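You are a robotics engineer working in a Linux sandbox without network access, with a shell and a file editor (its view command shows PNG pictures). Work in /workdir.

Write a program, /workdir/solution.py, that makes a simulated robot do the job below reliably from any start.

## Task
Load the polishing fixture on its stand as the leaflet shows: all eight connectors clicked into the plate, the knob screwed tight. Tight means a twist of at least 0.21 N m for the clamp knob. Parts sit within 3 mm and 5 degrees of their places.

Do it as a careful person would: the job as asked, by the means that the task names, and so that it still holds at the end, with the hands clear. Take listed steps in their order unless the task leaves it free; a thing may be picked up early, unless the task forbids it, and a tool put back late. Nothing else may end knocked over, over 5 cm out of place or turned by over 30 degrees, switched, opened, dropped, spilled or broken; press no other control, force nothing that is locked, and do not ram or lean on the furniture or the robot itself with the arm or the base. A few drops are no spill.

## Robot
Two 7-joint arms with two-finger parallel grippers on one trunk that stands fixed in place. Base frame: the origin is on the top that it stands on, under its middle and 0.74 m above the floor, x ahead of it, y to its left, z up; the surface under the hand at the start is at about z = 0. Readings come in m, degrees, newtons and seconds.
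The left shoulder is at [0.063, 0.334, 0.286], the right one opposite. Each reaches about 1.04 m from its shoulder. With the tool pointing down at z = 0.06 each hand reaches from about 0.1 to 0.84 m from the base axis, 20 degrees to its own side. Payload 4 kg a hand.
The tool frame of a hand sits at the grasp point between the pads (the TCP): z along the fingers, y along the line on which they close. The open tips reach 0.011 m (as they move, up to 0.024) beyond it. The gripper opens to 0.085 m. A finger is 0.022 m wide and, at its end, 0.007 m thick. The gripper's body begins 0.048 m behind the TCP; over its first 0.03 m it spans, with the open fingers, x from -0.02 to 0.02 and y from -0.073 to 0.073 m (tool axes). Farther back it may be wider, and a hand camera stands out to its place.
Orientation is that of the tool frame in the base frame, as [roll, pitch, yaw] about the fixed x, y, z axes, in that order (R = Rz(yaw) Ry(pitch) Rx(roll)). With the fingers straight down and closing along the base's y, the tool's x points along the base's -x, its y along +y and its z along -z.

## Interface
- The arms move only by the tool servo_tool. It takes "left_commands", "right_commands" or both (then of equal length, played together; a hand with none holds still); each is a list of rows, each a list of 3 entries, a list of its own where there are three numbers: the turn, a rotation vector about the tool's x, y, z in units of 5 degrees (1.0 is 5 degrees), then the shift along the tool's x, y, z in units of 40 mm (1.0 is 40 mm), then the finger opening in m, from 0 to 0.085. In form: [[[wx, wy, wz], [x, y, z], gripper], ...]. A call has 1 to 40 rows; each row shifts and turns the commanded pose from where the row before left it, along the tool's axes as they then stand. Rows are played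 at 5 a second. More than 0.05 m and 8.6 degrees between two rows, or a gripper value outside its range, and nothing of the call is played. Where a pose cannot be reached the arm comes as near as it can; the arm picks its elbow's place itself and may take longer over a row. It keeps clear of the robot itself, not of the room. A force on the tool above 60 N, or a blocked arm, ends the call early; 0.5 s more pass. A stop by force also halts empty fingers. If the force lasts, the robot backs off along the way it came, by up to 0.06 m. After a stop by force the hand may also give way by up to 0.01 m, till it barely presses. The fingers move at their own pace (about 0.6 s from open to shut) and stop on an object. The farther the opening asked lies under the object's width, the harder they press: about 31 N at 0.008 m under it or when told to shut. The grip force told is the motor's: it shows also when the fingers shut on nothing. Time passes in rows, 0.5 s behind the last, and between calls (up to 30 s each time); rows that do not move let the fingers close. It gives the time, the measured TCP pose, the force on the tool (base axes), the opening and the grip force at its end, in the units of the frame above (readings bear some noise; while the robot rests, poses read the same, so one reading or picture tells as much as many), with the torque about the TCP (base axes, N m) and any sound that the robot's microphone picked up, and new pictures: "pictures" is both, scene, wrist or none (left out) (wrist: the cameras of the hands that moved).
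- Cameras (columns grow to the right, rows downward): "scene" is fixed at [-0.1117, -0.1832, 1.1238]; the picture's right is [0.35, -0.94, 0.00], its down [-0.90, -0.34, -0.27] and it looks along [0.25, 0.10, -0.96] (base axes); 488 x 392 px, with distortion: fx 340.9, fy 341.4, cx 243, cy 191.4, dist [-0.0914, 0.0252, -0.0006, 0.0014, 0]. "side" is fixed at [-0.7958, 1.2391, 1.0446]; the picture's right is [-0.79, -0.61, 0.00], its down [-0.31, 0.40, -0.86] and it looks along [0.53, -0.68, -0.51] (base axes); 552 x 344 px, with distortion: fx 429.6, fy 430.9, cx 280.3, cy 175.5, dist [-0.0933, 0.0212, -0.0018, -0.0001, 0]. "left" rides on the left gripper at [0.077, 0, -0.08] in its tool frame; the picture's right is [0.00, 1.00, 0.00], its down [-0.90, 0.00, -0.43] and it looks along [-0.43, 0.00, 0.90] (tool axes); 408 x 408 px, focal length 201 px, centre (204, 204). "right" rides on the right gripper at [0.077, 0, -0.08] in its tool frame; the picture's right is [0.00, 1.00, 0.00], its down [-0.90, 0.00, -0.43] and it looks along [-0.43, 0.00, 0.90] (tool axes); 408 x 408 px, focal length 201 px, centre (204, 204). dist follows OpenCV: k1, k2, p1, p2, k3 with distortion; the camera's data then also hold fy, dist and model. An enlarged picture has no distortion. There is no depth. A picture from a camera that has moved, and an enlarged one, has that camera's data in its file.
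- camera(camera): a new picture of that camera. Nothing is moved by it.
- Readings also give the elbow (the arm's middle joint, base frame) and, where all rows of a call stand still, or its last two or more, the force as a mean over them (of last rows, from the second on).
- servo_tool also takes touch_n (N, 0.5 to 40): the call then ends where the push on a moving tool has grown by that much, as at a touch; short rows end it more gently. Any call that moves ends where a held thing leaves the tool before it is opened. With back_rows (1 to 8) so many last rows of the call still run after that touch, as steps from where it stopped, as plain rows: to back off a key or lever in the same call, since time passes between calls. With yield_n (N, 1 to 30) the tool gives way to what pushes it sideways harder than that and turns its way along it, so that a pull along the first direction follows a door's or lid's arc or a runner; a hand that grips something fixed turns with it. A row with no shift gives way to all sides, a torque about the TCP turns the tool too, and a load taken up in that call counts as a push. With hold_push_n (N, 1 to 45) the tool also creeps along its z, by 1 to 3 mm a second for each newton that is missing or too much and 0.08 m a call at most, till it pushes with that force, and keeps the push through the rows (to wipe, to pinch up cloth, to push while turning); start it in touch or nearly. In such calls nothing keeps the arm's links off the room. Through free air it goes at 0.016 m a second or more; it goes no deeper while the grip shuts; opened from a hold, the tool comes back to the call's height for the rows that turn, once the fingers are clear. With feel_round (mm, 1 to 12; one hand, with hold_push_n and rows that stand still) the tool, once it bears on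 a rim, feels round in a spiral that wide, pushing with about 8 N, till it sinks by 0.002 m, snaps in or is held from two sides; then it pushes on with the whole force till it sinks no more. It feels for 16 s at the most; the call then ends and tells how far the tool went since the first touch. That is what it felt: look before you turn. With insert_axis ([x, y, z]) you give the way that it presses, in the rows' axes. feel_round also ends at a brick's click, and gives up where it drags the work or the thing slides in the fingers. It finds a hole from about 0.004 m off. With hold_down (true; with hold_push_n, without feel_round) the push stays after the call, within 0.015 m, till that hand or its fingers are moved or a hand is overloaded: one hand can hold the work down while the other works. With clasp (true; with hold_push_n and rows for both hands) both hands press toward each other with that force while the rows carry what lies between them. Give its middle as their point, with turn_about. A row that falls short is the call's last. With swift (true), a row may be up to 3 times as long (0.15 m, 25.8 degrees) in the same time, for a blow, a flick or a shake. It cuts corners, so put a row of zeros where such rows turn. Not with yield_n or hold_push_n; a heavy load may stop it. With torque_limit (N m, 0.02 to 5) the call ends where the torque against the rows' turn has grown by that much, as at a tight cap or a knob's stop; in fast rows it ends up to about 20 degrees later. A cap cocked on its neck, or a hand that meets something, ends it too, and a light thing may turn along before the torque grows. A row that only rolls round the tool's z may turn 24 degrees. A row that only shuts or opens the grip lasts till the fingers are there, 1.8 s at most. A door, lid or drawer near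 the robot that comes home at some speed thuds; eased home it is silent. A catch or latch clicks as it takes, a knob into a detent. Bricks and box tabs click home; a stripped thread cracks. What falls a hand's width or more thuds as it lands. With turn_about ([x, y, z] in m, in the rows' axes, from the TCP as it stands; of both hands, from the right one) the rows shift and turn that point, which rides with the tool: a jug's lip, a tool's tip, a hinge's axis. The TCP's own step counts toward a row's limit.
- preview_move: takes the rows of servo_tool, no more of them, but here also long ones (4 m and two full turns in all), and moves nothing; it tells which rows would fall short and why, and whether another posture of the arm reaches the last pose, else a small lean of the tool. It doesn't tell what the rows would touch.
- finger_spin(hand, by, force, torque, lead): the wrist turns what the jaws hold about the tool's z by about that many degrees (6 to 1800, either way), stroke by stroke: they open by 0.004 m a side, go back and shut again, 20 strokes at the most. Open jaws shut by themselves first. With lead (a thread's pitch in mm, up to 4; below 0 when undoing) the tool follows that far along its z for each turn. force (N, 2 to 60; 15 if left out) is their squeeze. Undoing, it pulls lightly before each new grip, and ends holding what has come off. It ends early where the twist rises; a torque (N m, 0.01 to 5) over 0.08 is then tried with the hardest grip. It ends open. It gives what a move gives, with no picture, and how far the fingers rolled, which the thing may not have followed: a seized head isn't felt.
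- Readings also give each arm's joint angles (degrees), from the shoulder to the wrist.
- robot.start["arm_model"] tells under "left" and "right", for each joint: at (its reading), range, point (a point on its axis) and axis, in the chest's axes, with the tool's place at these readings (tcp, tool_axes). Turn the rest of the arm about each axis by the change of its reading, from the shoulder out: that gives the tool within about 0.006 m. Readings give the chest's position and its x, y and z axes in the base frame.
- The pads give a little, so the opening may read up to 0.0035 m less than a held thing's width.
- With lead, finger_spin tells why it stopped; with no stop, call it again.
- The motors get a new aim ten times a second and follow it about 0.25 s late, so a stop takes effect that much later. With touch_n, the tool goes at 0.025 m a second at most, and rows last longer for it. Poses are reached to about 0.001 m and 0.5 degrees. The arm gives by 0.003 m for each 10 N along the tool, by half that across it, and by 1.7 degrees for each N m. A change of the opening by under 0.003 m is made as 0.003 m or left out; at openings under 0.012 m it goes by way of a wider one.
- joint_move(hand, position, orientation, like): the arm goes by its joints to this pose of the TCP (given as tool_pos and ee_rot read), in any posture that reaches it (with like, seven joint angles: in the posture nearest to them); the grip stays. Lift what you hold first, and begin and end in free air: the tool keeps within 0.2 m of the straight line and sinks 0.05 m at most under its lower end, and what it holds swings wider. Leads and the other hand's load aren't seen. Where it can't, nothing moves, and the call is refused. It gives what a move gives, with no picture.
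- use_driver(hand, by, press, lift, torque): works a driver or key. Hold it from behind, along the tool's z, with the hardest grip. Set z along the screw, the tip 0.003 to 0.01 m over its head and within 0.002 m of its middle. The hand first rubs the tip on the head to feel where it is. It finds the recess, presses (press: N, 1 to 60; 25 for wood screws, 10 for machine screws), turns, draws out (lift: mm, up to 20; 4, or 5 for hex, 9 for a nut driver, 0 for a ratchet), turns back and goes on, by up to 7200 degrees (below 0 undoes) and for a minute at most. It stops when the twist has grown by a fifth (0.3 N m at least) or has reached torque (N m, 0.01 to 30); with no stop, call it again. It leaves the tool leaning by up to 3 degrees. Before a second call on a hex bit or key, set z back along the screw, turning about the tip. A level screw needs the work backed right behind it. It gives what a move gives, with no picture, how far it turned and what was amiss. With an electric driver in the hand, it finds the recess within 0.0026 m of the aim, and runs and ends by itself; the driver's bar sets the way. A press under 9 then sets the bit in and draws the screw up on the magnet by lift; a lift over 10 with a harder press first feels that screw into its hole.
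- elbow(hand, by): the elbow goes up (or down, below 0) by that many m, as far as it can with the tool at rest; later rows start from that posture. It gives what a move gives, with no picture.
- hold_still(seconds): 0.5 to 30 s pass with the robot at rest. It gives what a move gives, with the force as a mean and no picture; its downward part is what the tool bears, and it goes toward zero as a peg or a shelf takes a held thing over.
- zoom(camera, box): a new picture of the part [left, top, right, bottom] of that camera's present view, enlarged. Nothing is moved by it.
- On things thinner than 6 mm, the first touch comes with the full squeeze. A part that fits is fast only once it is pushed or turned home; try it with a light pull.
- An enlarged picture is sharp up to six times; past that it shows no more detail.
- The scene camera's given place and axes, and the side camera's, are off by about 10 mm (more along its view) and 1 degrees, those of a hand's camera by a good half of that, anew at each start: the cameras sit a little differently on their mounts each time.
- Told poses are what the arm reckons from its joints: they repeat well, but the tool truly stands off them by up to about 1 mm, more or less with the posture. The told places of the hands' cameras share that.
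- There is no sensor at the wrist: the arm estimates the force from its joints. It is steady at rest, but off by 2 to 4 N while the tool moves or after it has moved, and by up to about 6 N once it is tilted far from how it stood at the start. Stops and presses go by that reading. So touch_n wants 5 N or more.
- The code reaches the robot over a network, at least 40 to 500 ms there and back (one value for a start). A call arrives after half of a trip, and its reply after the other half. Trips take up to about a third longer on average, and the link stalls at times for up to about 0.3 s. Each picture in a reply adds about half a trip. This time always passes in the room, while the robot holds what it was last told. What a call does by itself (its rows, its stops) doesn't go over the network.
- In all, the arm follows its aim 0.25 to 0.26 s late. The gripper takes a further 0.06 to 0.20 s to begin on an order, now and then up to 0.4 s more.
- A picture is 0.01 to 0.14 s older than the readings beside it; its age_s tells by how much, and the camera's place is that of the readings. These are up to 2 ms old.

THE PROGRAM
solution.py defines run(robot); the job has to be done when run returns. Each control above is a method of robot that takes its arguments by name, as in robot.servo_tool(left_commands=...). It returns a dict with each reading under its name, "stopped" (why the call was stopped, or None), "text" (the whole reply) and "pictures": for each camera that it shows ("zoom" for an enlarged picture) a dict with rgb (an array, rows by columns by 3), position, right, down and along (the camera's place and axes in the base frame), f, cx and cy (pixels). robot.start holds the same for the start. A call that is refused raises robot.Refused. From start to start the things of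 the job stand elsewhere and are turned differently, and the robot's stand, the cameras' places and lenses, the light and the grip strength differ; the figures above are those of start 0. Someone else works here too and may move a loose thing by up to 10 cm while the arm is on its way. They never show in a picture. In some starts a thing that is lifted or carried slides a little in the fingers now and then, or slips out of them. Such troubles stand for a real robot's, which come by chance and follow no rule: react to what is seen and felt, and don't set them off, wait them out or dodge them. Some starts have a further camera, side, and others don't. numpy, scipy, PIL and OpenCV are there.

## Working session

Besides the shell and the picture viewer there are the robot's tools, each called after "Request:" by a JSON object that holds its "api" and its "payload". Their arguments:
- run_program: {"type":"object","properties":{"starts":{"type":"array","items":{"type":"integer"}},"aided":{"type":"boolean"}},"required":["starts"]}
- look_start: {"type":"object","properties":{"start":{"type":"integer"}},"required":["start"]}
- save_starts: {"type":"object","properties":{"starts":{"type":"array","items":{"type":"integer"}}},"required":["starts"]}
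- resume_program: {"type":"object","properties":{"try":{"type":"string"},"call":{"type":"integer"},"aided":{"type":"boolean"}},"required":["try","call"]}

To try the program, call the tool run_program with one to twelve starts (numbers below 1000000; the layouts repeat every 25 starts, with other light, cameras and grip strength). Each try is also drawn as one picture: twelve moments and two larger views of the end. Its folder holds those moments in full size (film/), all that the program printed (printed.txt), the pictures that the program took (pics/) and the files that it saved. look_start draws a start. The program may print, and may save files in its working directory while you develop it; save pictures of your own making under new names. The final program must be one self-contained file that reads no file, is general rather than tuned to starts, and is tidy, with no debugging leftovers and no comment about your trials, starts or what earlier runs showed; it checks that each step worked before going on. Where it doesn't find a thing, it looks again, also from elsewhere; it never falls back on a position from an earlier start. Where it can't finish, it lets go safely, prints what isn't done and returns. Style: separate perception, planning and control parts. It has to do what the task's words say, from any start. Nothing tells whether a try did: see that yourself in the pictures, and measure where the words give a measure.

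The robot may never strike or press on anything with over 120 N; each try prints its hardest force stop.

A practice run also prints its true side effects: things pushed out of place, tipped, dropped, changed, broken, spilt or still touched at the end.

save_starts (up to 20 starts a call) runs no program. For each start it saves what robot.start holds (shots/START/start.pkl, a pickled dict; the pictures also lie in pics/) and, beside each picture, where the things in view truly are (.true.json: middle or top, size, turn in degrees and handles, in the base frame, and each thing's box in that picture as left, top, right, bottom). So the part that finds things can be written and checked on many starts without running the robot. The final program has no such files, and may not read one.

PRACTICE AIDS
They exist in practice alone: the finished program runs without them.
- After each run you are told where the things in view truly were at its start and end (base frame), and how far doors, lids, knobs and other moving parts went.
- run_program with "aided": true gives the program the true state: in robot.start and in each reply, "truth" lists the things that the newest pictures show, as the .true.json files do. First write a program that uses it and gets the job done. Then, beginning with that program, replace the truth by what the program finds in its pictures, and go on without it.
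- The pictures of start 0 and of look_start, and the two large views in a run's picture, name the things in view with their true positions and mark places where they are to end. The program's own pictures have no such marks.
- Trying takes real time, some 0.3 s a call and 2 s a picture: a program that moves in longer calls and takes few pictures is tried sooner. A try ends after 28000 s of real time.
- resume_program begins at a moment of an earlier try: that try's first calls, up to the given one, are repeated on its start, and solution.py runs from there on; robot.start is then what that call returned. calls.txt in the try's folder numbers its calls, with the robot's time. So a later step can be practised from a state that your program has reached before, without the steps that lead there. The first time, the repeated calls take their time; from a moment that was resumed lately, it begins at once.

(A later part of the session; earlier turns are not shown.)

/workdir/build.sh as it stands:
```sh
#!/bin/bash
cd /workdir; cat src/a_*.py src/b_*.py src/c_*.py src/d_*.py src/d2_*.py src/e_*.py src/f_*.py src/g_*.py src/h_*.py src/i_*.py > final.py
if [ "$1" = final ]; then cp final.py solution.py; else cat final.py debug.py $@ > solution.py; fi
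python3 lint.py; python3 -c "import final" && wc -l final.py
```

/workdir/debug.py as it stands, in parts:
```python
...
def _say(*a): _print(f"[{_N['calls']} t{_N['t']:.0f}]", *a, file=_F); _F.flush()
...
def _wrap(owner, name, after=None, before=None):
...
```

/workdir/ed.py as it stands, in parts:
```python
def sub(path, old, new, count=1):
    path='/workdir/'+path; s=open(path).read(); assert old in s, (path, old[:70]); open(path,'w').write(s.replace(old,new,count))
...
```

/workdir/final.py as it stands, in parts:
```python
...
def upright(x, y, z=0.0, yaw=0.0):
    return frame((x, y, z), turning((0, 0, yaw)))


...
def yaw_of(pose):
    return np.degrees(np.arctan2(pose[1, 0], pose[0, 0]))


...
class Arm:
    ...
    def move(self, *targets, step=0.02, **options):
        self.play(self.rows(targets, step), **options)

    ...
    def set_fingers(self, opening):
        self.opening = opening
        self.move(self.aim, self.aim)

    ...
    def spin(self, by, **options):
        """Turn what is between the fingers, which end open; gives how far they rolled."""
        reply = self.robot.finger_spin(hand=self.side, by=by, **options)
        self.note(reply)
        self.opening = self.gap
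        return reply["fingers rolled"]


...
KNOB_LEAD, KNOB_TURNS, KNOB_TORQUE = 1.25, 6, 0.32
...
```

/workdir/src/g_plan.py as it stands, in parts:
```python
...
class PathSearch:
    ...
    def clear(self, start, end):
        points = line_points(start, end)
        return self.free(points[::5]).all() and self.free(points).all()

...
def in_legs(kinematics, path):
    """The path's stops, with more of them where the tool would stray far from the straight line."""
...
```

```bash
cd /workdir && cat src/h_control.py
```

```text
# ======================================================================================================
# Control
# ======================================================================================================

class Setback(Exception):
    """Something didn't work out; the step may be tried again."""


class Failure(Exception):
    """The job can't go on."""


class Camera:
    """The scene camera, or the camera of an arm. Its mount is its pose in the base frame or in the tool's."""

    def __init__(self, robot, name, arm=None):
        self.robot, self.name, self.arm = robot, name, arm
        self.told = told_pose(robot.start["pictures"][name])
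        self.mount = inverse(arm.pose) @ self.told if arm else self.told
        self.lens = View(robot.start["pictures"][name], self.told)

    @property
    def pose(self):
        return self.arm.pose @ self.mount if self.arm else self.mount

    def view(self, picture):
        return View(picture, self.pose, *((self.arm.pose, self.arm.gap) if self.arm else ()))

    def enlarge(self, low, high):
        return self.view(self.robot.zoom(camera=self.name, box=[int(edge) for edge in (*low, *high)])["pictures"]["zoom"])

    def look(self, points=None):
        """A new view: the whole picture, or the part of it that shows these points."""
        if points is None:
            return self.view(self.robot.camera(camera=self.name)["pictures"][self.name])
        self.lens.pose, size = self.pose, self.lens.size
        pixels = np.clip(self.lens.project(points), 0, size)
        half = np.clip(np.max(np.ptp(pixels, axis=0) / size), 1 / 6, 1) * size / 2
        centre = np.clip((pixels.min(axis=0) + pixels.max(axis=0)) / 2, half, size - half)
        return self.enlarge(centre - half, centre + half)

    def calibrate(self):
        """Find the camera's true place on the hand from the open fingers; tells whether they were made out."""
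        tips = [box_corners(*box((-16, 16), (side * 34, side * 64), (-34, 20))) for side in (-1, 1)]
        mount, score = find_mount([self.look(apply(self.arm.pose, tip)) for tip in tips])
        if score > 0.8:
            self.mount = mount
        return score > 0.8


class Arm:
    """One arm: its last readings, the sounds heard so far, the pose that it aims at, and the moves that it can make.

    Rows count from the aim, not from the measured pose, which strays a little and gives under a load.
    """

    def __init__(self, robot, side):
        self.robot, self.side = robot, side
        chest = frame(robot.start["chest position"], np.transpose(robot.start["chest axes"]))
        self.kinematics = Kinematics(robot.start["arm_model"][side], chest)
        self.shunned, self.opening, self.heard = [], WIDEST, ""
        self.note(robot.start)
        self.camera = Camera(robot, side, self)

    def note(self, reply, aim=None):
        turn = Rotation.from_euler("xyz", reply[f"{self.side}_ee_rot"], degrees=True).as_matrix()
        self.pose = frame(reply[f"{self.side}_tool_pos"], turn)
        self.joints, self.gap = np.array(reply[f"{self.side}_joint angles"], float), reply[f"{self.side}_finger_gap"]
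        self.stopped = reply.get("stopped")
        self.heard += "".join(line for line in reply.get("text", "").splitlines() if line.startswith("heard"))
        give = (3 + 0.6 * np.linalg.norm(reply[f"{self.side}_force"])) * MM
        self.aim = aim if aim is not None and not self.stopped and np.linalg.norm(aim[:3, 3] - self.pose[:3, 3]) < give else self.pose

    def rows(self, targets, step):
        """The rows that lead straight through the targets, each with the pose at which it ends."""
        rows, start = [], self.aim
        for target in targets:
            turn, shift = turn_vector(start[:3, :3].T @ target[:3, :3]), target[:3, 3] - start[:3, 3]
            count = int(max(np.linalg.norm(shift) / step, np.linalg.norm(turn) / 6)) + 1
            poses = [frame(start[:3, 3] + shift * share, start[:3, :3] @ turning(turn * share)) for share in np.linspace(0, 1, count + 1)]
            rows += [([*np.round([turn / 5 / count, shift @ before[:3, :3] / 0.04 / count], 6).tolist(), float(self.opening)], after)
                     for before, after in zip(poses, poses[1:])]
            start = target
        return rows

    def play(self, rows, **options):
        for first in range(0, len(rows), 40):
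            commands, ends = zip(*rows[first:first + 40])
            try:
                self.note(self.robot.servo_tool(**{f"{self.side}_commands": list(commands)}, pictures="none", **options), ends[-1])
            except self.robot.Refused as refusal:
                raise Setback(f"a move was refused: {refusal}") from refusal
            if self.stopped:
                break

    def move(self, *targets, step=0.02, **options):
        self.play(self.rows(targets, step), **options)

    def sink(self, depth, force, step):
        """Go straight down until this force is felt."""
        start = self.aim
        self.move(shifted(start, -depth * UP), step=step, touch_n=force)
        if self.stopped and apart(start, self.pose) < 2 * MM:
            self.aim = shifted(start, (self.pose[2, 3] - start[2, 3]) * UP)

    def rise_to(self, height):
        if self.aim[2, 3] < height:
            self.move(shifted(self.aim, (height - self.aim[2, 3]) * UP))

    def press(self, touching, force):
        """Press with this force on what the tool just touches at that pose."""
        self.move(shifted(touching, self.kinematics.compliance(self.joints) @ force), step=0.002)

    def set_fingers(self, opening):
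        self.opening = opening
        self.move(self.aim, self.aim)

    def feel_in(self, force):
        """Feel round for the hole under the held part."""
        self.move(self.aim, self.aim, hold_push_n=force, feel_round=3, insert_axis=(-self.pose[2, :3]).tolist())
        self.aim = self.pose

    def can_reach(self, *targets):
        commands = [row for row, _ in self.rows(targets, 0.03)[:40]]
        return "fall short" not in self.robot.preview_move(**{f"{self.side}_commands": commands})["text"]

    def jump(self, joints):
        """Go straight to these joint angles."""
        pose = self.kinematics.forward(joints[None])[0][0]
        orientation = Rotation.from_matrix(pose[:3, :3]).as_euler("xyz", degrees=True)
        try:
            self.note(self.robot.joint_move(hand=self.side, position=pose[:3, 3].tolist(), orientation=orientation.tolist(), like=joints.tolist()), pose)
        except self.robot.Refused as refusal:
            raise Setback(f"a joint move was refused: {refusal}") from refusal
        self.aim = shifted(self.aim, (self.pose[:3, 3] - self.aim[:3, 3]) / 2)
        if self.stopped or np.abs(self.joints - joints).max() > 25:
            raise Setback(f"the {self.side} arm didn't arrive: {self.stopped}")

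    def spin(self, by, **options):
        """Turn what is between the fingers, which end open; gives how far they rolled."""
        reply = self.robot.finger_spin(hand=self.side, by=by, **options)
        self.note(reply)
        self.opening = self.gap
        return reply["fingers rolled"]


class Pilot:
    """Moves one arm at a time across the bench, while the other rests out of its way."""

    def __init__(self, planner):
        self.planner, self.busy = planner, None

    def follow(self, arm, goal):
        try:
            stops = self.planner.path(arm, goal)
            if not stops:
                raise Setback(f"the {arm.side} arm has no free path")
            for joints in stops:
                arm.jump(joints)
        except Setback:
            arm.shunned.append(goal)
            raise

    def forget(self):
        """Give the shunned postures another chance."""
        for arm in self.planner.arms:
            arm.shunned.clear()

    def rest(self, arm):
        if np.abs(arm.joints - REST).max() > 15:
            self.follow(arm, REST)

    def travel(self, arm, goal):
        self.rest(self.planner.other(arm))
        self.busy = arm
        if np.abs(arm.joints - goal).max() > 3:
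            self.follow(arm, goal)
```

```bash
cd /workdir && cat src/g_plan.py && cat src/e_world.py
```

```text
PATH_MARGIN = 15 * MM
MOST_LEAN = 35
DICE = np.random.default_rng(0)


def line_points(start, end, step=2.5):
    return np.linspace(start, end, int(np.abs(end - start).max() / step) + 2)


class PathSearch:
    """Joint paths with room to spare, by two trees that grow towards each other."""

    def __init__(self, space, gap, load, start, end):
        self.space, self.gap, self.load = space, gap, load
        self.ends = np.array([start, end])
        self.spare = space.room(self.ends, gap, load) - MM

    def free(self, joints):
        """Near its ends, a path may have as little room as they have. A heavy part mustn't be tipped far."""
        distances = np.abs(joints[:, None] - self.ends).max(axis=2)
        margin = np.minimum(PATH_MARGIN, np.min(self.spare + distances * 0.4 * MM, axis=1))
        free = self.space.room(joints, self.gap, self.load) >= margin
        if self.load and self.load[0] is not CONNECTOR:
            poses = self.space.kinematics.forward(np.vstack([self.ends, joints]))[0] @ self.load[1]
            leans = np.array([lean_of(pose) for pose in poses])
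            free &= leans[2:] < leans[:2].max() + MOST_LEAN
        return free

    def clear(self, start, end):
        points = line_points(start, end)
        return self.free(points[::5]).all() and self.free(points).all()

    def grow(self, tree, aim, most):
        """Grow the tree from its nearest node towards the aim; tells whether it got there."""
        path = min(tree, key=lambda path: np.linalg.norm(path[-1] - aim))
        points = line_points(path[-1], aim)
        reached = np.append(self.free(points[:most]), False).argmin()
        if reached > 2 or reached == len(points):
            tree.append(path + [points[reached - 1]])
        return reached == len(points)

    def shortened(self, path):
        for _ in range(3):
            points = np.vstack([np.linspace(a, b, 3, endpoint=False) for a, b in zip(path, path[1:])] + [path[-1]])[::-1]
            path, index = [points[0]], 0
            while index < len(points) - 1:
                index = next((k for k in range(len(points) - 1, index + 1, -1) if self.clear(points[index], points[k])), index + 1)
                path.append(points[index])
        return path[::-1]

    def find(self, rounds=400):
        start, end = self.ends
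        if self.clear(start, end):
            return [start, end]
        trees = [[[start]], [[end]]]
        low, high = self.space.kinematics.limits.T + [[4], [-4]]
        for count in range(rounds):
            one, other = trees[count % 2], trees[1 - count % 2]
            aim = start + DICE.random() * (end - start) + DICE.normal(0, min(15 + count / 2, 70), 7)
            self.grow(one, np.clip(aim, low, high), 16)
            if self.grow(other, one[-1][-1], None):
                return self.shortened(trees[0][-1] + trees[1][-1][-2::-1])
        return None


def in_legs(kinematics, path):
    """The path's stops, with more of them where the tool would stray far from the straight line."""
    stops = []
    for start, end in zip(path, path[1:]):
        track = kinematics.forward(np.linspace(start, end, 13))[0][:, :3, 3]
        strays = np.linalg.norm(track - np.linspace(track[0], track[-1], 13), axis=1).max() > 0.16
        sinks = track[:, 2].min() < track[[0, -1], 2].min() - 0.035
        stops += in_legs(kinematics, [start, (start + end) / 2, end]) if strays or sinks else [end]
    return stops


@dataclass(frozen=True)
class Grasp:
    """The tool's pose in the frame of a part, and the yaw and tilt by which it goes."""
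    yaw: int
    tilt: int
    pose: np.ndarray


@dataclass(frozen=True)
class Grip:
    """How a kind is held, in mm: its widths along y and x, the height of the fingertips over its bottom,
    and how much wider than it the fingers open."""
    widths: tuple
    tips: float
    spare: float

    @property
    def yaws(self):
        return range(0, 360, 15 if len(self.widths) == 1 else 90)

    def width(self, yaw):
        return self.widths[yaw // 90 % len(self.widths)] * MM

    def opening(self):
        return (max(self.widths) + self.spare) * MM

    def grasp(self, yaw, tilt):
        """Tilted fingers take the part near their lower corner."""
        turn = pointing_down(yaw, tilt)
        on_tips = -6 * MM * np.sign(tilt), 0, finger_reach(self.width(yaw))
        return Grasp(yaw, tilt, frame((self.tips + 2.5 * abs(turn[2, 0])) * MM * UP - turn @ on_tips, turn))

    def grasps(self, tilts):
        return [self.grasp(yaw, tilt) for yaw in self.yaws for tilt in tilts]


GRIPS = {PLATE: Grip((12,), 41, 24), CONNECTOR: Grip((8, 9), 16, 8), GUIDE: Grip((30,), 8, 14),
         LARGE_RING: Grip((56,), 4, 14), SMALL_RING: Grip((42,), 3.5, 14), KNOB: Grip((32,), 3.5, 14)}
TILT_COSTS = {0: 0, 15: 6, -15: 8, 30: 14, -30: 18, 45: 28}
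HOVER = 0.145
ARM_CHANGE_COST = 7


def seating_tilts(kind):
    """The knob is spun about the tool's axis, so it has to be held straight."""
    return [0] if kind is KNOB else TILT_COSTS


def is_seatable(held):
    """Whether a part that may have slid is still held well enough to be pushed or screwed home."""
    if held.kind is CONNECTOR:
        tips = apply(inverse(held.place), [(side * 6 * MM, 0, finger_reach(8 * MM)) for side in (-1, 1)])
        return 12 * MM < tips[:, 2].min() < 23.5 * MM and np.hypot(*tips[:, :2].mean(axis=0)) < 8 * MM
    return held.kind is not KNOB or (lean_of(held.place) > 177 and np.hypot(*held.place[:2, 3]) < 2 * MM)


def rise_over(pose):
    """How far a part is lifted from this pose before it travels."""
    return max(HOVER - pose[2, 3], 0.06)


@dataclass
class Stance:
    """A way to come down on a part or a seat: the grasp, the joint angles above it and the cost."""
    target: Thing
    grasp: Grasp
    joints: np.ndarray
    cost: float


@dataclass
class Transfer:
    arm: object
    pick: Stance
    place: Stance
    cost: float


def stances(space, targets, grasps, shunned):
    """The few cheapest stances for each target and grasp, but for those near a shunned posture."""
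    keys = list(itertools.product(targets, grasps))
    tools = np.array([target.pose @ grasp.pose for target, grasp in keys])
    backs = np.outer([rise_over(target.pose) for target, _ in keys], UP)
    costs, joints = space.approaches(tools, backs, GRIPS[targets[0].kind].opening())
    for posture in shunned:
        costs[np.abs(joints - posture).max(axis=2) < 20] = np.inf
    return [Stance(*keys[row], joints[row, column], costs[row, column])
            for row in range(len(keys)) for column in np.argsort(costs[row])[:5] if np.isfinite(costs[row, column])]


def pair_up(arm, picks, places, extra):
    """The cheapest transfer for each pair of part and seat that one grasp can join."""
    def table(group):
        return [np.array(column) for column in zip(*[(id(s.target), s.grasp.yaw, s.grasp.tilt, s.joints, s.cost) for s in group])]

    if not picks or not places:
        return []
    (parts, yaws, tilts, above, costs), (seats, seat_yaws, seat_tilts, above_seat, seat_costs) = table(picks), table(places)
    costs = costs + travel_time(arm.joints, above) + [TILT_COSTS[tilt] + extra for tilt in tilts]
    period = picks[0].target.kind.period or 1
    rows, columns = np.nonzero((tilts[:, None] == seat_tilts) & ((yaws[:, None] - seat_yaws) % period == 0))
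    totals = costs[rows] + seat_costs[columns] + travel_time(above[rows], above_seat[columns])
    order = np.argsort(totals)
    firsts = np.unique(np.column_stack([parts[rows], seats[columns]])[order], axis=0, return_index=True)[1]
    return [Transfer(arm, picks[rows[k]], places[columns[k]], totals[k]) for k in order[firsts]]


def cheapest(transfers, part=None, seat=None):
    fitting = [one for one in transfers if part in (None, one.pick.target) and seat in (None, one.place.target)]
    return min(fitting, key=lambda transfer: transfer.cost, default=None)


REST = np.array([-55, -10, 0, 95, 0, 70, 0.0])
REGRASP_COST = 60


class Planner:
    """Chooses hands, grasps and paths. Of an arm it reads the kinematics, joints, gap and shunned postures."""

    def __init__(self, world, arms):
        self.world, self.arms = world, arms

    def other(self, arm):
        return next(other for other in self.arms if other is not arm)

    def obstacles(self, without=(), seats=()):
        things = [thing for thing in [*self.world.things, *seats] if thing not in without and thing.carrier not in self.arms]
        walls = [] if self.world.partition is None else [moved_balls(self.world.partition, PARTITION)]
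        return np.vstack([MAST, *walls, *[moved_balls(thing.pose, BODIES[thing.kind]) for thing in things]])

    def space(self, arm, without=(), seats=(), other_joints=REST, floor=0.0):
        other = arm_balls(self.other(arm).kinematics, other_joints, self.other(arm).gap)
        return Space(arm.kinematics, np.vstack([self.obstacles(without, seats), other]), floor)

    def picks(self, arm, parts, tilts):
        grasps = GRIPS[parts[0].kind].grasps(tilts)
        return [stance for part in parts for stance in stances(self.space(arm, [part]), [part], grasps, arm.shunned)]

    def places(self, arm, seats, grasps, part):
        """Each seat is taken to be the last of them that is filled."""
        return [stance for seat in seats for stance in stances(self.space(arm, [seat, part], seats), [seat], grasps, arm.shunned)]

    def free_spots(self, kind, near, count=8):
        """Seats on the bare mat, near a pose and well away from everything."""
        obstacles = np.vstack([self.obstacles(), *[column_balls(arm.kinematics) for arm in self.arms]])
        obstacles = obstacles[obstacles[:, 2] < 0.3]
        steps = np.arange(-0.36, 0.37, 0.02)
        spots = near[:2, 3] + np.array(list(itertools.product(steps, steps)))
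        room = np.array([min(np.min(np.linalg.norm(obstacles[:, :2] - spot, axis=1) - obstacles[:, 3]),
                             cv2.pointPolygonTest(self.world.mat.astype(np.float32), tuple(spot), True) - 0.04) for spot in spots])
        merit = np.where(room > kind.radius + 0.03, np.minimum(room - kind.radius, 0.06) - 0.15 * np.hypot(*(spots - near[:2, 3]).T), -np.inf)
        seats = []
        for _ in range(count):
            if np.isfinite(merit.max()):
                spot = spots[merit.argmax()]
                seats += [Thing(kind, upright(*spot, 0, yaw_of(near) + yaw)) for yaw in ([0] if kind.is_round else range(0, 180, 45))]
                merit[np.hypot(*(spots - spot).T) < 0.07] = -np.inf
        return seats

    def by_way_of_table(self, part, seat, busy):
        """The first half of a transfer that changes its grasp or its hand at a free spot."""
        spots, grip, there, onward = self.free_spots(part.kind, seat.pose), GRIPS[part.kind], [], []
        for arm in self.arms if spots else ():
            at_spots = stances(self.space(arm, [part]), spots, grip.grasps(TILT_COSTS), arm.shunned)
            there += pair_up(arm, self.picks(arm, [part], TILT_COSTS), at_spots, ARM_CHANGE_COST * (arm is not busy))
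            onward += pair_up(arm, at_spots, self.places(arm, [seat], grip.grasps(seating_tilts(part.kind)), part), 0)
        halves = [(cheapest(there, seat=spot), cheapest(onward, part=spot)) for spot in spots]
        return cheapest([replace(one, cost=one.cost + other.cost) for one, other in halves if one and other])

    def next_transfer(self, parts, seats, busy):
        """Match the parts to the seats, and give the cheapest transfer that brings one of them on."""
        tilts = seating_tilts(parts[0].kind)
        grasps = GRIPS[parts[0].kind].grasps(tilts)
        direct = [transfer for arm in self.arms for transfer in pair_up(
            arm, self.picks(arm, parts, tilts), self.places(arm, seats, grasps, parts[0]), ARM_CHANGE_COST * (arm is not busy))]
        best = [[cheapest(direct, part, seat) for seat in seats] for part in parts]
        costs = np.array([[one.cost if one else REGRASP_COST for one in row] for row in best])
        for row, column in sorted(zip(*linear_sum_assignment(costs)), key=lambda pair: costs[pair]):
            transfer = best[row][column] or self.by_way_of_table(parts[row], seats[column], busy)
            if transfer:
                return transfer
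        return cheapest(direct)

    def onward(self, arm, part, seats):
        """The cheapest stance that sets down a part as it is held now: in one of the seats, or else on a free spot."""
        grasps = [Grasp(yaw, 0, upright(0, 0, 0, yaw) @ inverse(part.place)) for yaw in range(0, 360, part.kind.period or 15)]
        found = self.places(arm, seats, grasps, part) if is_seatable(part) else []
        spots = [] if found else self.free_spots(part.kind, upright(*part.pose[:2, 3]))
        found = stances(self.space(arm), spots, grasps, arm.shunned) if spots else found
        return min(found, key=lambda stance: stance.cost + travel_time(arm.joints, stance.joints), default=None)

    def floor(self):
        """How high the hand travels: over all parts, and over everything while the bench isn't known."""
        return 0.35 if self.world.partition is None else 0.105

    def viewpoint(self, point, busy):
        """An arm and joint angles from which its camera looks down on the point, or None."""
        turns = [pointing_down(yaw, tilt) for yaw in range(0, 360, 30) for tilt in (0, 20, -15)]
        heights = self.floor() + np.array([0.17, 0.27])
        sights = [(turn, turn @ SIGHT_LINE[:3, 2], height) for turn in turns for height in heights]
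        tools = np.array([frame(point - sight * height / -sight[2] - turn @ SIGHT_LINE[:3, 3], turn) for turn, sight, height in sights])
        best = np.inf, None
        for arm in self.arms:
            costs, joints = self.space(arm, floor=self.floor() + 0.02).approaches(tools, np.zeros((len(tools), 3)), arm.gap)
            costs += travel_time(arm.joints, joints) + ARM_CHANGE_COST * (arm is not busy)
            for posture in arm.shunned:
                costs[np.abs(joints - posture).max(axis=2) < 20] = np.inf
            if costs.min() < best[0]:
                best = costs.min(), (arm, joints[np.unravel_index(costs.argmin(), costs.shape)])
        return best[1]

    def path(self, arm, goal):
        """Stops on the way to the goal's joint angles, or None."""
        load = next(((thing.kind, thing.place) for thing in self.world.on(arm)), None)
        space = self.space(arm, other_joints=self.other(arm).joints, floor=self.floor())
        path = PathSearch(space, arm.gap, load, arm.joints, goal).find()
        return path and in_legs(arm.kinematics, path)


@dataclass(eq=False)
class Thing:
    """A part and its place, in the base frame or in that of what carries it: another part or a hand.

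    A part that has never been seen has no place.
    """
    kind: Kind
    place: np.ndarray
    carrier: object = None

    @property
    def pose(self):
        return self.place if self.carrier is None else self.carrier.pose @ self.place

    def put(self, pose, carrier=None):
        self.place, self.carrier = pose if carrier is None else inverse(carrier.pose) @ pose, carrier


@dataclass
class World:
    """What is known of the bench: the things whose places are known, and those that are still to be found."""
    things: list = field(default_factory=list)
    lost: list = field(default_factory=list)
    mat: np.ndarray = None
    partition: np.ndarray = None

    def all(self, kind):
        return [thing for thing in self.things if thing.kind is kind]

    def one(self, kind):
        return next(iter(self.all(kind)), None)

    def on(self, carrier):
        return [thing for thing in self.things if thing.carrier is carrier]

    def missing(self):
        """The kind of something that is still to be found, or None."""
        return self.lost[0].kind if self.lost else LEAFLET if self.partition is None else None

    def lose(self, thing):
        self.things.remove(thing)
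        self.lost.append(thing)

    def find(self, thing, pose, carrier=None):
        thing.put(pose, carrier)
        self.lost.remove(thing)
        self.things.append(thing)
```

```bash
cd /workdir && cat debug.py && grep -h -i "finger_spin\|rolled" runs/024_start1/debug.txt | cut -c1-600 | head; grep -rn "rolled" old/src_025/*.py base0.py xbase.py | head
```

```text
# ---- practice only ----
import pickle, traceback, time
np.set_printoptions(precision=2, suppress=True, linewidth=200)
_F = open("debug.txt", "w"); _LOG = []; _N = dict(calls=0, t=0.0, pics=0); _print = print
def _say(*a): _print(f"[{_N['calls']} t{_N['t']:.0f}]", *a, file=_F); _F.flush()
def print(*a): _say("PRINT", *a); _print(*a)
def _d(P): return f"{P[:3,3]/MM} y{yaw_of(P):.1f} l{turn_vector(P[:3,:3]@turning((0,0,-yaw_of(P))))[:2]}"
class _Robot:
    def __init__(s, r): s._r = r; s.start = r.start; s.Refused = r.Refused
    def __getattr__(s, name):
        def call(**k):
            _N["calls"] += 1
            try: r = getattr(s._r, name)(**k)
            except s.Refused as e: _say("REFUSED", name, e, np.round(k.get("like", 0)), np.round(np.multiply(k.get("position", 0), 1e3))); raise
            _N["t"] = r.get("t", _N["t"])
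            side = k.get("hand") or next((x[:-9] for x in k if x.endswith("_commands")), None)
            if name == "preview_move":
                if "fall short" in r["text"]: _say("preview", r["text"][:400])
            elif side:
                extra = [l for l in r["text"].split("\n") if not l.startswith(("left_", "right_", "chest", "t:", "right joints allow", "left joints allow"))]
                opt = {a: b for a, b in k.items() if a not in ("hand", "position", "orientation", "like", "pictures", "insert_axis") and not a.endswith("_commands")}
                e = f" dq{np.abs(np.array(r[side+'_joint angles'])-k['like']).max():.0f} q{np.array(r[side+'_joint angles']).round()}" if name == "joint_move" else ""
                _say(f"  {name[:5]} {side[0]} {opt or ''} {np.array(r[side+'_tool_pos'])*1e3} F{np.array(r[side+'_force'])} g{r[side+'_finger_gap']*1e3:.1f}{e}", (r["stopped"] or "").split("; the commanded")[0].replace("the force on the tool changed by as much as was asked", "TOUCH").split("hand): ")[-1], [l for l in extra if not l.startswith("stopped in row")] or "", f"T{r[side+'_torque']}" if name == "finger_spin" else "")
            return r
        return call
def _wrap(owner, name, after=None, before=None):
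    f = owner[name] if isinstance(owner, dict) else getattr(owner, name)
    def g(*a, **k):
        if before: before(*a, **k)
        r = f(*a, **k)
        if after: after(r, *a, **k)
        return r
    if isinstance(owner, dict): owner[name] = g
    else: setattr(owner, name, g)
def _view(v, cam, pic):
    _N["pics"] += 1; v.n = _N["pics"]
    _LOG.append(dict(n=v.n, call=_N["calls"], cam=cam.name, pose=v.pose, tool=v.tool, gap=v.gap, fits=[],
                     pic={k: x for k, x in pic.items() if k != "rgb"}, jpg=cv2.imencode(".png", pic["rgb"][..., ::-1])[1].tobytes()))
_wrap(Camera, "view", _view)
def _fit(tag):
    def after(f, view, kind, pose, *a, **k):
        _LOG[view.n - 1]["fits"].append((tag, kind.name, pose, f.pose, f.score))
        if tag == "held": _say(f"  held#{view.n} {kind.name} d{(inverse(view.tool)@f.pose)[:3,3]/MM-(inverse(view.tool)@pose)[:3,3]/MM} r{turn_vector(view.tool[:3,:3].T@f.pose[:3,:3]@pose[:3,:3].T@view.tool[:3,:3])} s{f.score:.2f}/{f.seen:.2f} at {f.pose[:3,3]/MM}")
        elif tag == "askew": _say(f"  askew#{view.n} {kind.name} {_d(f.pose)} s{f.score:.2f}/{f.seen:.2f}")
        elif view.focal[0] > 205 and view.distortion is None or f.score < .5: _say(f"  fit#{view.n} {kind.name} {f.pose[:3,3]/MM} d{(f.pose[:3,3]-pose[:3,3])/MM} y{yaw_of(f.pose):.1f} s{f.score:.2f}/{f.seen:.2f}")
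    return after
_wrap(globals(), "fit_on_table", _fit("table")); _wrap(globals(), "fit_held", _fit("held"))
_wrap(globals(), "fit_askew", _fit("askew"))
_wrap(globals(), "find_mount", lambda r, *a: _say("mount", round(r[1], 2), (r[0][:3, 3] - SIGHT_LINE[:3, 3]) / MM))
_wrap(globals(), "find_drift", lambda r, *a: _say("drift", round(r[1], 2)))
_wrap(Lookout, "survey", lambda r, s: _say("WORLD", [(t.kind.name, t.pose[:2, 3].round(3).tolist(), round(yaw_of(t.pose))) for t in s.world.things], "LOST", [t.kind.name for t in s.world.lost]))
def _save(): pickle.dump(_LOG, open("log.pkl", "wb"))
_wrap(Handler, "pick", before=lambda s, arm, st: _say("PICK", st.target.kind.name, arm.side, f"y{st.grasp.yaw} t{st.grasp.tilt} c{st.cost:.0f}", st.target.pose[:3, 3] / MM))
_wrap(Handler, "place", before=lambda s, arm, st: _say("PLACE", st.target.kind.name, arm.side, f"y{st.grasp.yaw} t{st.grasp.tilt} c{st.cost:.0f}", st.target.pose[:3, 3] / MM, "" if st.target.carrier else "STAGE"))
_work = Job.work
def _work2(s):
    try: _work(s)
    except (Setback, Failure): raise
    except Exception: print(traceback.format_exc()); raise
Job.work = _work2
_run = run
def run(robot):
    try: _run(_Robot(robot))
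    except Exception: print(traceback.format_exc())
    finally: _save(); _print("end", _N)
[311 t475]   finge r {'by': 1800, 'force': 15, 'torque': 0.32, 'lead': 1.25} [255.1   0.4 146.3] F[ 0.4  2.5 -0.4] g47.6  ['fingers rolled: 1030.0', 'strokes: 6'] T[-0.47, 0.11, 0.13]
[312 t535]   finge r {'by': 1800, 'force': 15, 'torque': 0.32, 'lead': 1.25} [254.7  -0.7 144.6] F[ 0.8  1.9 -2.8] g47.6  ['fingers rolled: 730.0', 'strokes: 5'] T[-0.41, 0.24, 0.02]
[313 t588]   finge r {'by': 1800, 'force': 15, 'torque': 0.32, 'lead': 1.25} [255.   -0.3 143.9] F[ 0.3  3.1 -0.1] g48.0 the twist at the wrist rose to the torque asked for ['fingers rolled: 373.0', 'strokes: 5', 'stopped: the twist at the wrist rose to the torque asked for'] T[-0.55, 0.01, 0.1]
```

```bash
cd /workdir && cat src/f_arm.py
```

```text
# ======================================================================================================
# Planning
# ======================================================================================================

TWISTS = np.array([0, -20, 20, -45, 45, -70, 70, -100, 100])
JOINT_SPEED = 20.0
JOINT_STIFFNESS, DRIVE_STIFFNESS = 970.0, 3100.0
FAR = 0.03


class Kinematics:
    """An arm's joints, built from the model that the robot tells; it stands straight up with all joints at zero."""

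    def __init__(self, model, chest):
        self.limits = np.array(model["range"], float)
        self.axes, self.points = unit(np.array(model["axis"], float)), apply(chest, model["point"])
        self.home = chest @ frame(model["tcp"], Rotation.from_matrix(np.transpose(model["tool_axes"])).as_matrix())
        self.axes = self.axes @ chest[:3, :3].T
        (self.home,), (self.points,), (self.axes,) = self.forward(-np.array([model["at"]]))
        self.shoulder = self.points[1]
        self.upper, self.fore = np.diff(self.points[[1, 3, 5], 2])
        self.hand = np.linalg.norm(self.home[:3, 3] - self.points[5])

    def forward(self, joints, count=7):
        """The tool's poses and the joints' points and axes, with the first count joints turned."""
        turn, shift = np.tile(np.eye(3), (len(joints), 1, 1)), np.zeros((len(joints), 3))
        points, axes = np.zeros((2, len(joints), 7, 3))
        for k in range(7):
            points[:, k], axes[:, k] = turn @ self.points[k] + shift, turn @ self.axes[k]
            if k < count:
                turn = turn @ rotations(self.axes[k], joints[:, k])
                shift = points[:, k] - turn @ self.points[k]
        tools = np.tile(np.eye(4), (len(joints), 1, 1))
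        tools[:, :3, :3], tools[:, :3, 3] = turn @ self.home[:3, :3], turn @ self.home[:3, 3] + shift
        return tools, points, axes

    def solve(self, tools, twists):
        """The joint angles that reach the tools' poses with the third joint at twists; nan where there are none."""
        wrists = tools[:, :3, 3] - self.hand * tools[:, :3, 2]
        x, y, z = (wrists - self.shoulder).T
        sign = np.sign(self.axes[:, 2])
        bend = np.arccos(np.clip((x * x + y * y + z * z - self.upper ** 2 - self.fore ** 2) / (2 * self.upper * self.fore), -1, 0.995))
        swing = np.radians(twists) * sign[2]
        ahead, aside = self.fore * np.sin(bend) * (np.cos(swing), np.sin(swing))
        level = np.sqrt(np.maximum(x * x + y * y - aside ** 2, 1e-6))
        joints = np.zeros((len(tools), 7))
        joints[:, :4] = np.degrees([sign[0] * (np.arctan2(y, x) - np.arctan2(aside, level)),
                                    np.arctan2(level, z) - np.arctan2(ahead, self.upper + self.fore * np.cos(bend)),
                                    np.radians(twists), bend]).T
        for _ in range(3):
            _, points, axes = self.forward(joints, 4)
            slopes = np.cross(axes[:, [0, 1, 3]], points[:, 5:6] - points[:, [0, 1, 3]])
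            step = np.linalg.solve(slopes @ slopes.transpose(0, 2, 1) + 1e-6 * np.eye(3), slopes @ (wrists - points[:, 5])[..., None])
            joints[:, [0, 1, 3]] += np.clip(np.degrees(step[..., 0]), -15, 15)
        straight, points, _ = self.forward(joints, 4)
        rest = self.home[:3, :3] @ straight[:, :3, :3].transpose(0, 2, 1) @ tools[:, :3, :3] @ self.home[:3, :3].T
        joints[:, 4:] = np.degrees([sign[4] * np.arctan2(rest[:, 1, 2], rest[:, 0, 2]), np.arccos(np.clip(rest[:, 2, 2], -1, 1)),
                                    sign[6] * np.arctan2(rest[:, 2, 1], -rest[:, 2, 0])]).T
        joints[np.linalg.norm(wrists - points[:, 5], axis=1) > MM] = np.nan
        return joints

    def postures(self, tools):
        """For each pose, the joint angles of each twist with the wrist bent either way."""
        joints = self.solve(np.repeat(tools, len(TWISTS), axis=0), np.tile(TWISTS, len(tools))).reshape(len(tools), -1, 7)
        flipped = joints * (1, 1, 1, 1, 1, -1, 1) + (0, 0, 0, 0, 180, 0, 180)
        return (np.concatenate([joints, flipped], axis=1) + 180) % 360 - 180

    def compliance(self, joints):
        """The matrix that takes a force of the tool to the way by which the arm gives: its large joints and its drive are springs."""
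        (tool,), (points,), (axes,) = self.forward(joints[None])
        levers = np.cross(axes[:4], tool[:3, 3] - points[:4])
        return levers.T @ levers / JOINT_STIFFNESS + np.eye(3) / DRIVE_STIFFNESS

    def strain(self, joints):
        """What a posture costs for being near a joint's end or a straight wrist or elbow; inf if it is too near."""
        room = np.minimum(joints - self.limits[:, 0], self.limits[:, 1] - joints) / (6, 6, 6, 2.5, 6, 4, 8)
        room = np.concatenate([room, np.abs(joints[..., [3, 5]]) / (18, 11)], axis=-1)
        cost = 6 * np.sum(np.clip(1.5 - room / 2, 0, 1) ** 2, axis=-1) + np.abs(joints[..., 2]) / 45
        return np.where(np.all(room > 1, axis=-1), cost, np.inf)


def balls(points, radius):
    """Obstacles are balls: rows of x, y, z and radius. These are given in millimetres."""
    points = np.reshape(points, (-1, 3))
    return np.column_stack([points, np.broadcast_to(radius, len(points))]) * MM


def rod_balls(start, end, radius):
    return balls(np.linspace(start, end, int(np.linalg.norm(np.subtract(end, start)) / (0.7 * np.min(radius))) + 2), radius)


def sheet_balls(corner, one, other, radius):
    """A parallelogram from its corner along two sides."""
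    steps = [np.linspace(0, 1, int(np.linalg.norm(side) / (1.4 * radius)) + 2) for side in (one, other)]
    return balls([np.add(corner, np.multiply(a, one) + np.multiply(b, other)) for a, b in itertools.product(*steps)], radius)


def disc_balls(radius, height, size):
    rings = np.linspace(0, radius - 0.75 * size, int(radius / size / 1.3) + 1)
    return balls([ring * heading(angle) + height * UP for ring in rings
                  for angle in np.linspace(0, 360, int(5 * ring / size) + 1, endpoint=False)], size)


def moved_balls(pose, group):
    return np.column_stack([apply(pose, group[:, :3]), group[:, 3]])


def leaflet_balls():
    side, back = np.array([205.0, 0, 0]), np.array([0, 90.0, 0])
    foot, top = np.add(LEAFLET_FOOT, (0, 6, -3)), np.add(LEAFLET_TOP, (0, 4, -5))
    cheeks = [rod_balls(sign * side + foot + share * (top - foot), sign * side + back + share * (top - back), 13)[::2]
              for sign in (-1, 1) for share in np.linspace(0, 0.9, 12)]
    return np.vstack([sheet_balls(foot - side, 2 * side, top - foot, 13), sheet_balls(back - 0.9 * side, 1.8 * side, top - back - 20 * UP, 28), *cheeks])


BODIES = {
    STAND: np.vstack([sheet_balls((-73, -48, -2), (146, 0, 0), (0, 96, 0), 12), disc_balls(39, 23, 10), balls([(-26, 0, 35), (26, 0, 35)], 6)]),
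    HOLDER: np.vstack([sheet_balls((-79, -16, 0), (158, 0, 0), (0, 32, 0), 9), balls(SLOT_SPOTS + 8 * UP, 11)]),
    PLATE: np.vstack([disc_balls(65, 5, 8), balls((0, 0, 18), 14), rod_balls((0, 0, 30), (0, 0, 78), 6.5), rod_balls((0, 0, 84), (0, 0, 91), 4.7)]),
    GUIDE: np.vstack([disc_balls(62, -1, 7), balls([(0, 0, 10), (0, 0, 14)], 16)]),
    LARGE_RING: disc_balls(28, 6, 9),
    SMALL_RING: disc_balls(21, 6, 9),
    KNOB: balls((0, 0, 5), 17),
    CONNECTOR: np.vstack([rod_balls((0, 0, 4), (0, 0, 21), 5.8), rod_balls((0, 0, 27), (0, 0, 40), 4), rod_balls((0, 0, 44), (0, 0, 53), 2.8)]),
    LEAFLET: leaflet_balls(),
}
PARTITION = sheet_balls((-900, 25, 0), (1800, 0, 0), (0, 0, 320), 45)
MAST = np.vstack([disc_balls(52, 25, 25), sheet_balls((-95, -10, 80), (130, 0, 0), (0, 20, 0), 28),
                  rod_balls((-10, 0, 100), (-160, 0, 710), 26), rod_balls((-160, 0, 710), (-140, 0, 850), 30), balls((-130, 0, 880), 90)])
HAND_BODY = np.array([box((-40, 40), (-40, 40), (-130, -78)), box((0, 70), (-22, 22), (-120, -86)), box((55, 108), (-24, 24), (-118, -70)),
                      box((0, 86), (-56, 56), (-175, -128)), box((-55, 0), (-30, 30), (-122, -80))])
LINK_RADII = np.array([0.055, 0.052, 0.048])
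SELF_MARGIN = 6 * MM


def link_ends(tools, points):
    """The ends of upper arm, forearm and wrist."""
    return np.concatenate([points[:, [1, 3, 5]], (tools[:, :3, 3] - 0.135 * tools[:, :3, 2])[:, None]], axis=1)


def hand_room(tools, gap, obstacles):
    """For each pose, the distance from the hand to the nearest obstacle, up to FAR. Each pose may have its own."""
    boxes = np.vstack([finger_boxes(gap), HAND_BODY])
    local = (obstacles[..., :3] - tools[:, None, :3, 3]) @ tools[:, :3, :3]
    radii = np.broadcast_to(obstacles[..., 3], local.shape[:2])
    outside = np.maximum(boxes[:, 0].min(axis=0) - local, local - boxes[:, 1].max(axis=0)).max(axis=-1)
    near = np.nonzero(outside < radii + FAR)
    points, least = local[near].astype(np.float32), np.inf
    for low, high in boxes.astype(np.float32):
        least = np.minimum(least, np.sum(np.square(points - np.clip(points, low, high)), axis=-1))
    room = np.full(len(tools), FAR)
    np.minimum.at(room, near[0], np.sqrt(least) - radii[near])
    return room


def hand_height(tools, gap):
    """For each pose, the height of the hand's lowest corner."""
    boxes = np.vstack([finger_boxes(gap), HAND_BODY])
    return tools[:, 2, 3] + np.min(tools[:, 2, :3] @ boxes.mean(axis=1).T - np.abs(tools[:, 2, :3]) @ (boxes[:, 1] - boxes[:, 0]).T / 2, axis=1)


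def rod_room(starts, ends, obstacles):
    """For each rod, the distance from its axis to the nearest obstacle."""
    lengths = np.linalg.norm(ends - starts, axis=1, keepdims=True)
    ways, centres = (ends - starts) / lengths, obstacles[:, :3]
    along = ways @ centres.T - np.sum(ways * starts, axis=1, keepdims=True)
    square = np.sum(centres ** 2, axis=1) - 2 * starts @ centres.T + np.sum(starts ** 2, axis=1, keepdims=True)
    nearest = np.clip(along, 0, lengths)
    return np.min(np.sqrt(np.abs(square - 2 * along * nearest + nearest ** 2)) - obstacles[:, 3], axis=1, initial=1.0)


def load_room(poses, kind, obstacles, floor):
    """For each pose of a carried part, its distance to the nearest obstacle or the floor, up to FAR."""
    local = (obstacles[:, :3] - poses[:, None, :3, 3]) @ poses[:, :3, :3]
    half = kind.size[2] * MM / 2
    aside = np.maximum(np.hypot(local[..., 0], local[..., 1]) - kind.radius, 0)
    room = np.hypot(aside, np.maximum(np.abs(local[..., 2] - half) - half, 0)) - obstacles[:, 3]
    lowest = poses[:, 2, 3] + np.minimum(2 * half * poses[:, 2, 2], 0) - kind.radius * np.hypot(poses[:, 2, 0], poses[:, 2, 1])
    return np.minimum(room.min(axis=1, initial=FAR), lowest - floor)


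def column_balls(kinematics):
    return rod_balls(kinematics.points[0] * (1, 1, 0) / MM, kinematics.shoulder / MM, 52)


def box_balls(low, high, cell=28 * MM):
    counts = np.ceil((high - low) / cell)
    size = (high - low) / counts
    return balls((low + size * (np.array(list(np.ndindex(*counts.astype(int)))) + 0.5)) / MM, np.linalg.norm(size) / 2 / MM)


def arm_balls(kinematics, joints, gap):
    """An arm as an obstacle to the other one, with the margin that the robot itself keeps between them."""
    tools, points, _ = kinematics.forward(np.array([joints]))
    ends = link_ends(tools, points)[0] / MM
    hand = np.vstack([box_balls(*corners) for corners in (*finger_boxes(gap), *HAND_BODY)])
    links = [rod_balls(start, end, radius / MM + 4) for start, end, radius in zip(ends, ends[1:], LINK_RADII)]
    return np.vstack([column_balls(kinematics), moved_balls(tools[0], hand), *links]) + (0, 0, 0, SELF_MARGIN)


class Space:
    """The room that one arm has among obstacles."""

    def __init__(self, kinematics, obstacles, floor=0.0):
        self.kinematics, self.floor = kinematics, floor
        self.others = obstacles[obstacles[:, 2] + obstacles[:, 3] > 0.1]
        self.obstacles = np.vstack([obstacles, column_balls(kinematics)])

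    def links_room(self, joints, gap):
        """The room of the links, among the obstacles and to the arm's own hand."""
        tools, points, _ = self.kinematics.forward(joints)
        ends = link_ends(tools, points)
        tall = np.vstack([self.others, column_balls(self.kinematics)])
        rooms = [rod_room(ends[:, k], ends[:, k + 1], tall if k else self.others) - LINK_RADII[k] for k in range(3)]
        upper_arm = np.linspace(ends[:, 0], ends[:, 1], 7, axis=1)
        upper_arm = np.concatenate([upper_arm, np.full((len(joints), 7, 1), LINK_RADII[0])], axis=2)
        return np.min([*rooms, hand_room(tools, gap, upper_arm), ends[..., 2].min(axis=1) - 0.06], axis=0)

    def room(self, joints, gap, load=None):
        """The room of the whole arm; load is the kind of a carried part and its pose in the tool frame."""
        tools = self.kinematics.forward(joints)[0]
        low, high = tools[:, :3, 3].min(axis=0) - 0.3, tools[:, :3, 3].max(axis=0) + 0.3
        near = self.obstacles[np.all((self.obstacles[:, :3] > low) & (self.obstacles[:, :3] < high), axis=1)]
        rooms = [self.links_room(joints, gap), hand_room(tools, gap, near), hand_height(tools, gap) - self.floor]
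        if load:
            rooms.append(load_room(tools @ load[1], load[0], near, self.floor))
        return np.min(rooms, axis=0)

    def approaches(self, tools, backs, gap):
        """Postures from which the hand can come straight to the tools' poses, starting these shifts back.

        Gives their costs, inf where it can't, and the joint angles at the start: one row of them for each pose.
        """
        def drawn_back(share):
            poses = tools.copy()
            poses[:, :3, 3] += share * backs
            return poses

        levels = np.array([self.kinematics.postures(drawn_back(share)) for share in (0, 0.5, 1)])
        cost = self.kinematics.strain(levels).max(axis=0)
        cost[~(np.abs(np.diff(levels, axis=0)).max(axis=(0, 3)) < 40)] = np.inf
        heights = hand_height(tools, gap)
        cost[heights < self.floor - MM] = np.inf
        for index in np.flatnonzero(np.isfinite(cost).any(axis=1)):
            near = np.linalg.norm(self.obstacles[:, :2] - tools[index, :2, 3], axis=1) - self.obstacles[:, 3] < 0.25
            near &= self.obstacles[:, 2] + self.obstacles[:, 3] > heights[index]
            column = np.array([shifted(tools[index], share * backs[index]) for share in (0, 0.06, 0.14, 0.26, 0.45, 0.7, 1)])
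            cost[index] += crowding(hand_room(column, gap, self.obstacles[near]).min(), 1.5 * MM, 8 * MM)
        open_ones = np.nonzero(np.isfinite(cost))
        for level in levels[[0, 2]]:
            for chunk in np.array_split(np.arange(len(open_ones[0])), len(open_ones[0]) // 500 + 1):
                where = open_ones[0][chunk], open_ones[1][chunk]
                cost[where] += crowding(self.links_room(level[where], gap), 8 * MM, FAR) / 2
        return cost, np.nan_to_num(levels[2])


def crowding(room, least, ample):
    """What it costs to have only this much room."""
    return np.where(room < least, np.inf, 12 * np.clip((ample - room) / (ample - least), 0, 1) ** 2)


def travel_time(starts, ends):
    return np.abs(ends - starts).max(axis=-1) / JOINT_SPEED
```

```bash
cd /workdir && grep -h REFUSED runs/024_*/debug.txt runs/027_*/debug.txt | cut -c1-330 | sed 's/REFUSED joint_move//' | head -50
```

```text
[166 t202]  it found no way there; nothing moved
[167 t202]  it found no way there; nothing moved
[177 t214]  it found no way there; nothing moved
[178 t214]  it found no way there; nothing moved
[179 t214]  it found no way there; nothing moved
[207 t258]  it found no way there; nothing moved
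[208 t258]  it found no way there; nothing moved
[209 t258]  it found no way there; nothing moved
[226 t266]  it found no way there; nothing moved
[227 t266]  it found no way there; nothing moved
[228 t266]  it found no way there; nothing moved
[229 t266]  it found no way there; nothing moved
[162 t236]  it found no way there; nothing moved
[254 t392]  it found no way there; nothing moved
[255 t392]  it found no way there; nothing moved
[256 t392]  it found no way there; nothing moved
[257 t392]  it found no way there; nothing moved
[208 t316]  it found no way there; nothing moved
[209 t316]  it found no way there; nothing moved
[210 t316]  it found no way there; nothing moved
[211 t316]  it found no way there; nothing moved
[212 t316]  it found no way there; nothing moved
[214 t322]  it found no way there; nothing moved
[216 t324]  it found no way there; nothing moved
[31 t43]  it found no way there; nothing moved [  9.  17.  39. 118. -94.   2.  39.] [ 566. -594.  278.]
```

```bash
cd /workdir && cat ed.py && cat > t.py <<'EOF'
from ed import *
sub("src/g_plan.py", '''class PathSearch:
''', '''def wrist_bend(joints):
    """How far the wrist is bent, up to what is enough: with a straight wrist, the robot finds no way to a stop."""
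    return min(abs(joints[5]), BENT)


class PathSearch:
''')
sub("src/g_plan.py", '''MOST_LEAN = 35
''', '''MOST_LEAN, BENT = 35, 10
''')
sub("src/g_plan.py", '''                index = next((k for k in range(len(points) - 1, index + 1, -1) if self.clear(points[index], points[k])), index + 1)
''', '''                stops = [k for k in range(index + 2, len(points)) if wrist_bend(points[k]) == BENT or k == len(points) - 1]
                index = next((k for k in reversed(stops) if self.clear(points[index], points[k])), index + 1)
''')
sub("src/g_plan.py", '''        stops += in_legs(kinematics, [start, (start + end) / 2, end]) if strays or sinks else [end]
''', '''        middle = max((start + share * (end - start) for share in (0.5, 0.35, 0.65)), key=wrist_bend)
        stops += in_legs(kinematics, [start, middle, end]) if strays or sinks else [end]
''')
EOF
python3 t.py && cat > exp.py <<'EOF'

def _run(robot):
    r = robot.finger_spin(hand="left", by=30, force=15, torque=0.32, lead=1.25)
    _print({k: v for k, v in r.items() if not k.startswith(("left_", "right_", "chest", "pictures", "text"))})
    _print(repr(r["text"][-500:]))
EOF
./build.sh exp.py 2>&1 | tail -3
```

```text
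def sub(path, old, new, count=1):
    path='/workdir/'+path; s=open(path).read(); assert old in s, (path, old[:70]); open(path,'w').write(s.replace(old,new,count))
def between(path, start, end, new):
    path='/workdir/'+path; s=open(path).read(); i=s.index(start); j=s.index(end,i) if end else len(s); open(path,'w').write(s[:i]+new+s[j:])
unused attrs []
long lines [357, 561, 647, 913, 917, 919, 924, 959, 1299, 1499]
2031 final.py
```

Request:
{"api": "run_program", "payload": {"starts": [0]}}

```text
start 0: the program ran to its end; ended at 3 s after 1 calls; force stops 0; side effects: none; picture: runs/028_start0/film.png
truly, at the start (base frame, m): polishing plate middle [0.221, 0.239, 0.047], turned 32.0 degrees; boot guide middle [0.197, 0.452, 0.015], turned -12.0 degrees; large ring weight middle [0.296, -0.411, 0.007], turned -36.0 degrees; small ring weight middle [0.011, -0.189, 0.007], turned -132.0 degrees; cured connector middle [0.213, -0.131, 0.036], turned -86.0 degrees; cured connector middle [0.216, -0.173, 0.036], turned -86.0 degrees; cured connector middle [0.219, -0.215, 0.036], turned -86.0 degrees; cured connector middle [0.221, -0.257, 0.036], turned -86.0 degrees; cured connector middle [0.341, -0.121, 0.036], turned -112.0 degrees; cured connector middle [0.326, -0.16, 0.036], turned -112.0 degrees; cured connector middle [0.31, -0.199, 0.036], turned -112.0 degrees; cured connector middle [0.295, -0.238, 0.036], turned -112.0 degrees; clamp knob middle [0.121, -0.059, 0.009], turned -91.0 degrees; leaflet middle [0.509, -0.003, 0.133], turned -93.0 degrees; far connector holder middle [0.318, -0.179, 0.009], turned -112.0 degrees; near connector holder middle [0.217, -0.194, 0.009], turned -86.0 degrees
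truly, at the end (base frame, m): polishing plate middle [0.221, 0.239, 0.047], turned 32.0 degrees; boot guide middle [0.197, 0.452, 0.015], turned -12.0 degrees; large ring weight middle [0.296, -0.411, 0.007], turned -36.0 degrees; small ring weight middle [0.011, -0.189, 0.007], turned -132.0 degrees; cured connector middle [0.213, -0.131, 0.036], turned -86.0 degrees; cured connector middle [0.216, -0.173, 0.036], turned -86.0 degrees; cured connector middle [0.219, -0.215, 0.036], turned -86.0 degrees; cured connector middle [0.221, -0.257, 0.036], turned -86.0 degrees; cured connector middle [0.341, -0.121, 0.036], turned -112.0 degrees; cured connector middle [0.326, -0.16, 0.036], turned -112.0 degrees; cured connector middle [0.31, -0.199, 0.036], turned -112.0 degrees; cured connector middle [0.295, -0.238, 0.036], turned -112.0 degrees; clamp knob middle [0.121, -0.059, 0.009], turned -91.0 degrees; leaflet middle [0.509, -0.003, 0.133], turned -93.0 degrees; far connector holder middle [0.318, -0.179, 0.009], turned -112.0 degrees; near connector holder middle [0.217, -0.194, 0.009], turned -86.0 degrees
{'stopped': 'the jaws are shut, and hold nothing', 't': 2.7, 'fingers rolled': 0.0, 'strokes': 0}
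': [0.3512, -0.2965, 0.3461]\nright_ee_rot: [-180.0, 0.0, 180.0]\nright_force: [0.1, -0.2, 0.0]\nright_mean force: [0.18, -0.17, -0.05]\nright_torque: [0.03, 0.01, -0.02]\nright_finger_gap: 0.0851\nright_finger_force: 0.0\nright_joint angles: [110.5, -32.6, 65.3, 103.1, 29.4, 91.6, 131.8]\nright_elbow: [0.146, -0.5349, 0.643]\nchest position: [0.0001, -0.0001, 0.2859]\nchest axes: [[1.0, 0.0, 0.0], [0.0, 1.0, 0.0], [0.0, 0.0, 1.0]]\nfingers rolled: 0.0\nstrokes: 0\nstopped: the jaws are shut, and hold nothing'
end {'calls': 1, 't': 2.7, 'pics': 0}
```

```bash
cd /workdir && cp exp.py old/exp_keys.py && cat > exp.py <<'EOF'

def _gauge(r, s, arm, goal):
    def tq():
        rep = arm.robot._r.hold_still(seconds=0.5)
        return rep[arm.side + "_torque"][2]
    arm.aim = arm.pose
    t_open = tq()
    arm.set_fingers(0.0)
    y0, base = yaw_of(arm.pose), arm.aim
    out = [("open", t_open), ("shut", tq())]
    for a in (-1.5, -3, -4.5, -6, -9, -12, -16, -20, -30, -40):
        arm.move(base @ upright(0, 0, 0, a))
        out.append((a, round((yaw_of(arm.pose) - y0 + 180) % 360 - 180, 1), tq()))
    arm.set_fingers(0.046)
    out.append(("open", tq()))
    _say("TIGHT", out)
    t = arm.spin(200, force=15, torque=KNOB_TORQUE, lead=KNOB_LEAD)
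_wrap(Handler, "screw_on", _gauge)
EOF
./build.sh exp.py 2>&1 | tail -3
```

```text
unused attrs []
long lines [357, 561, 647, 913, 917, 919, 924, 959, 1299, 1499]
2031 final.py
```

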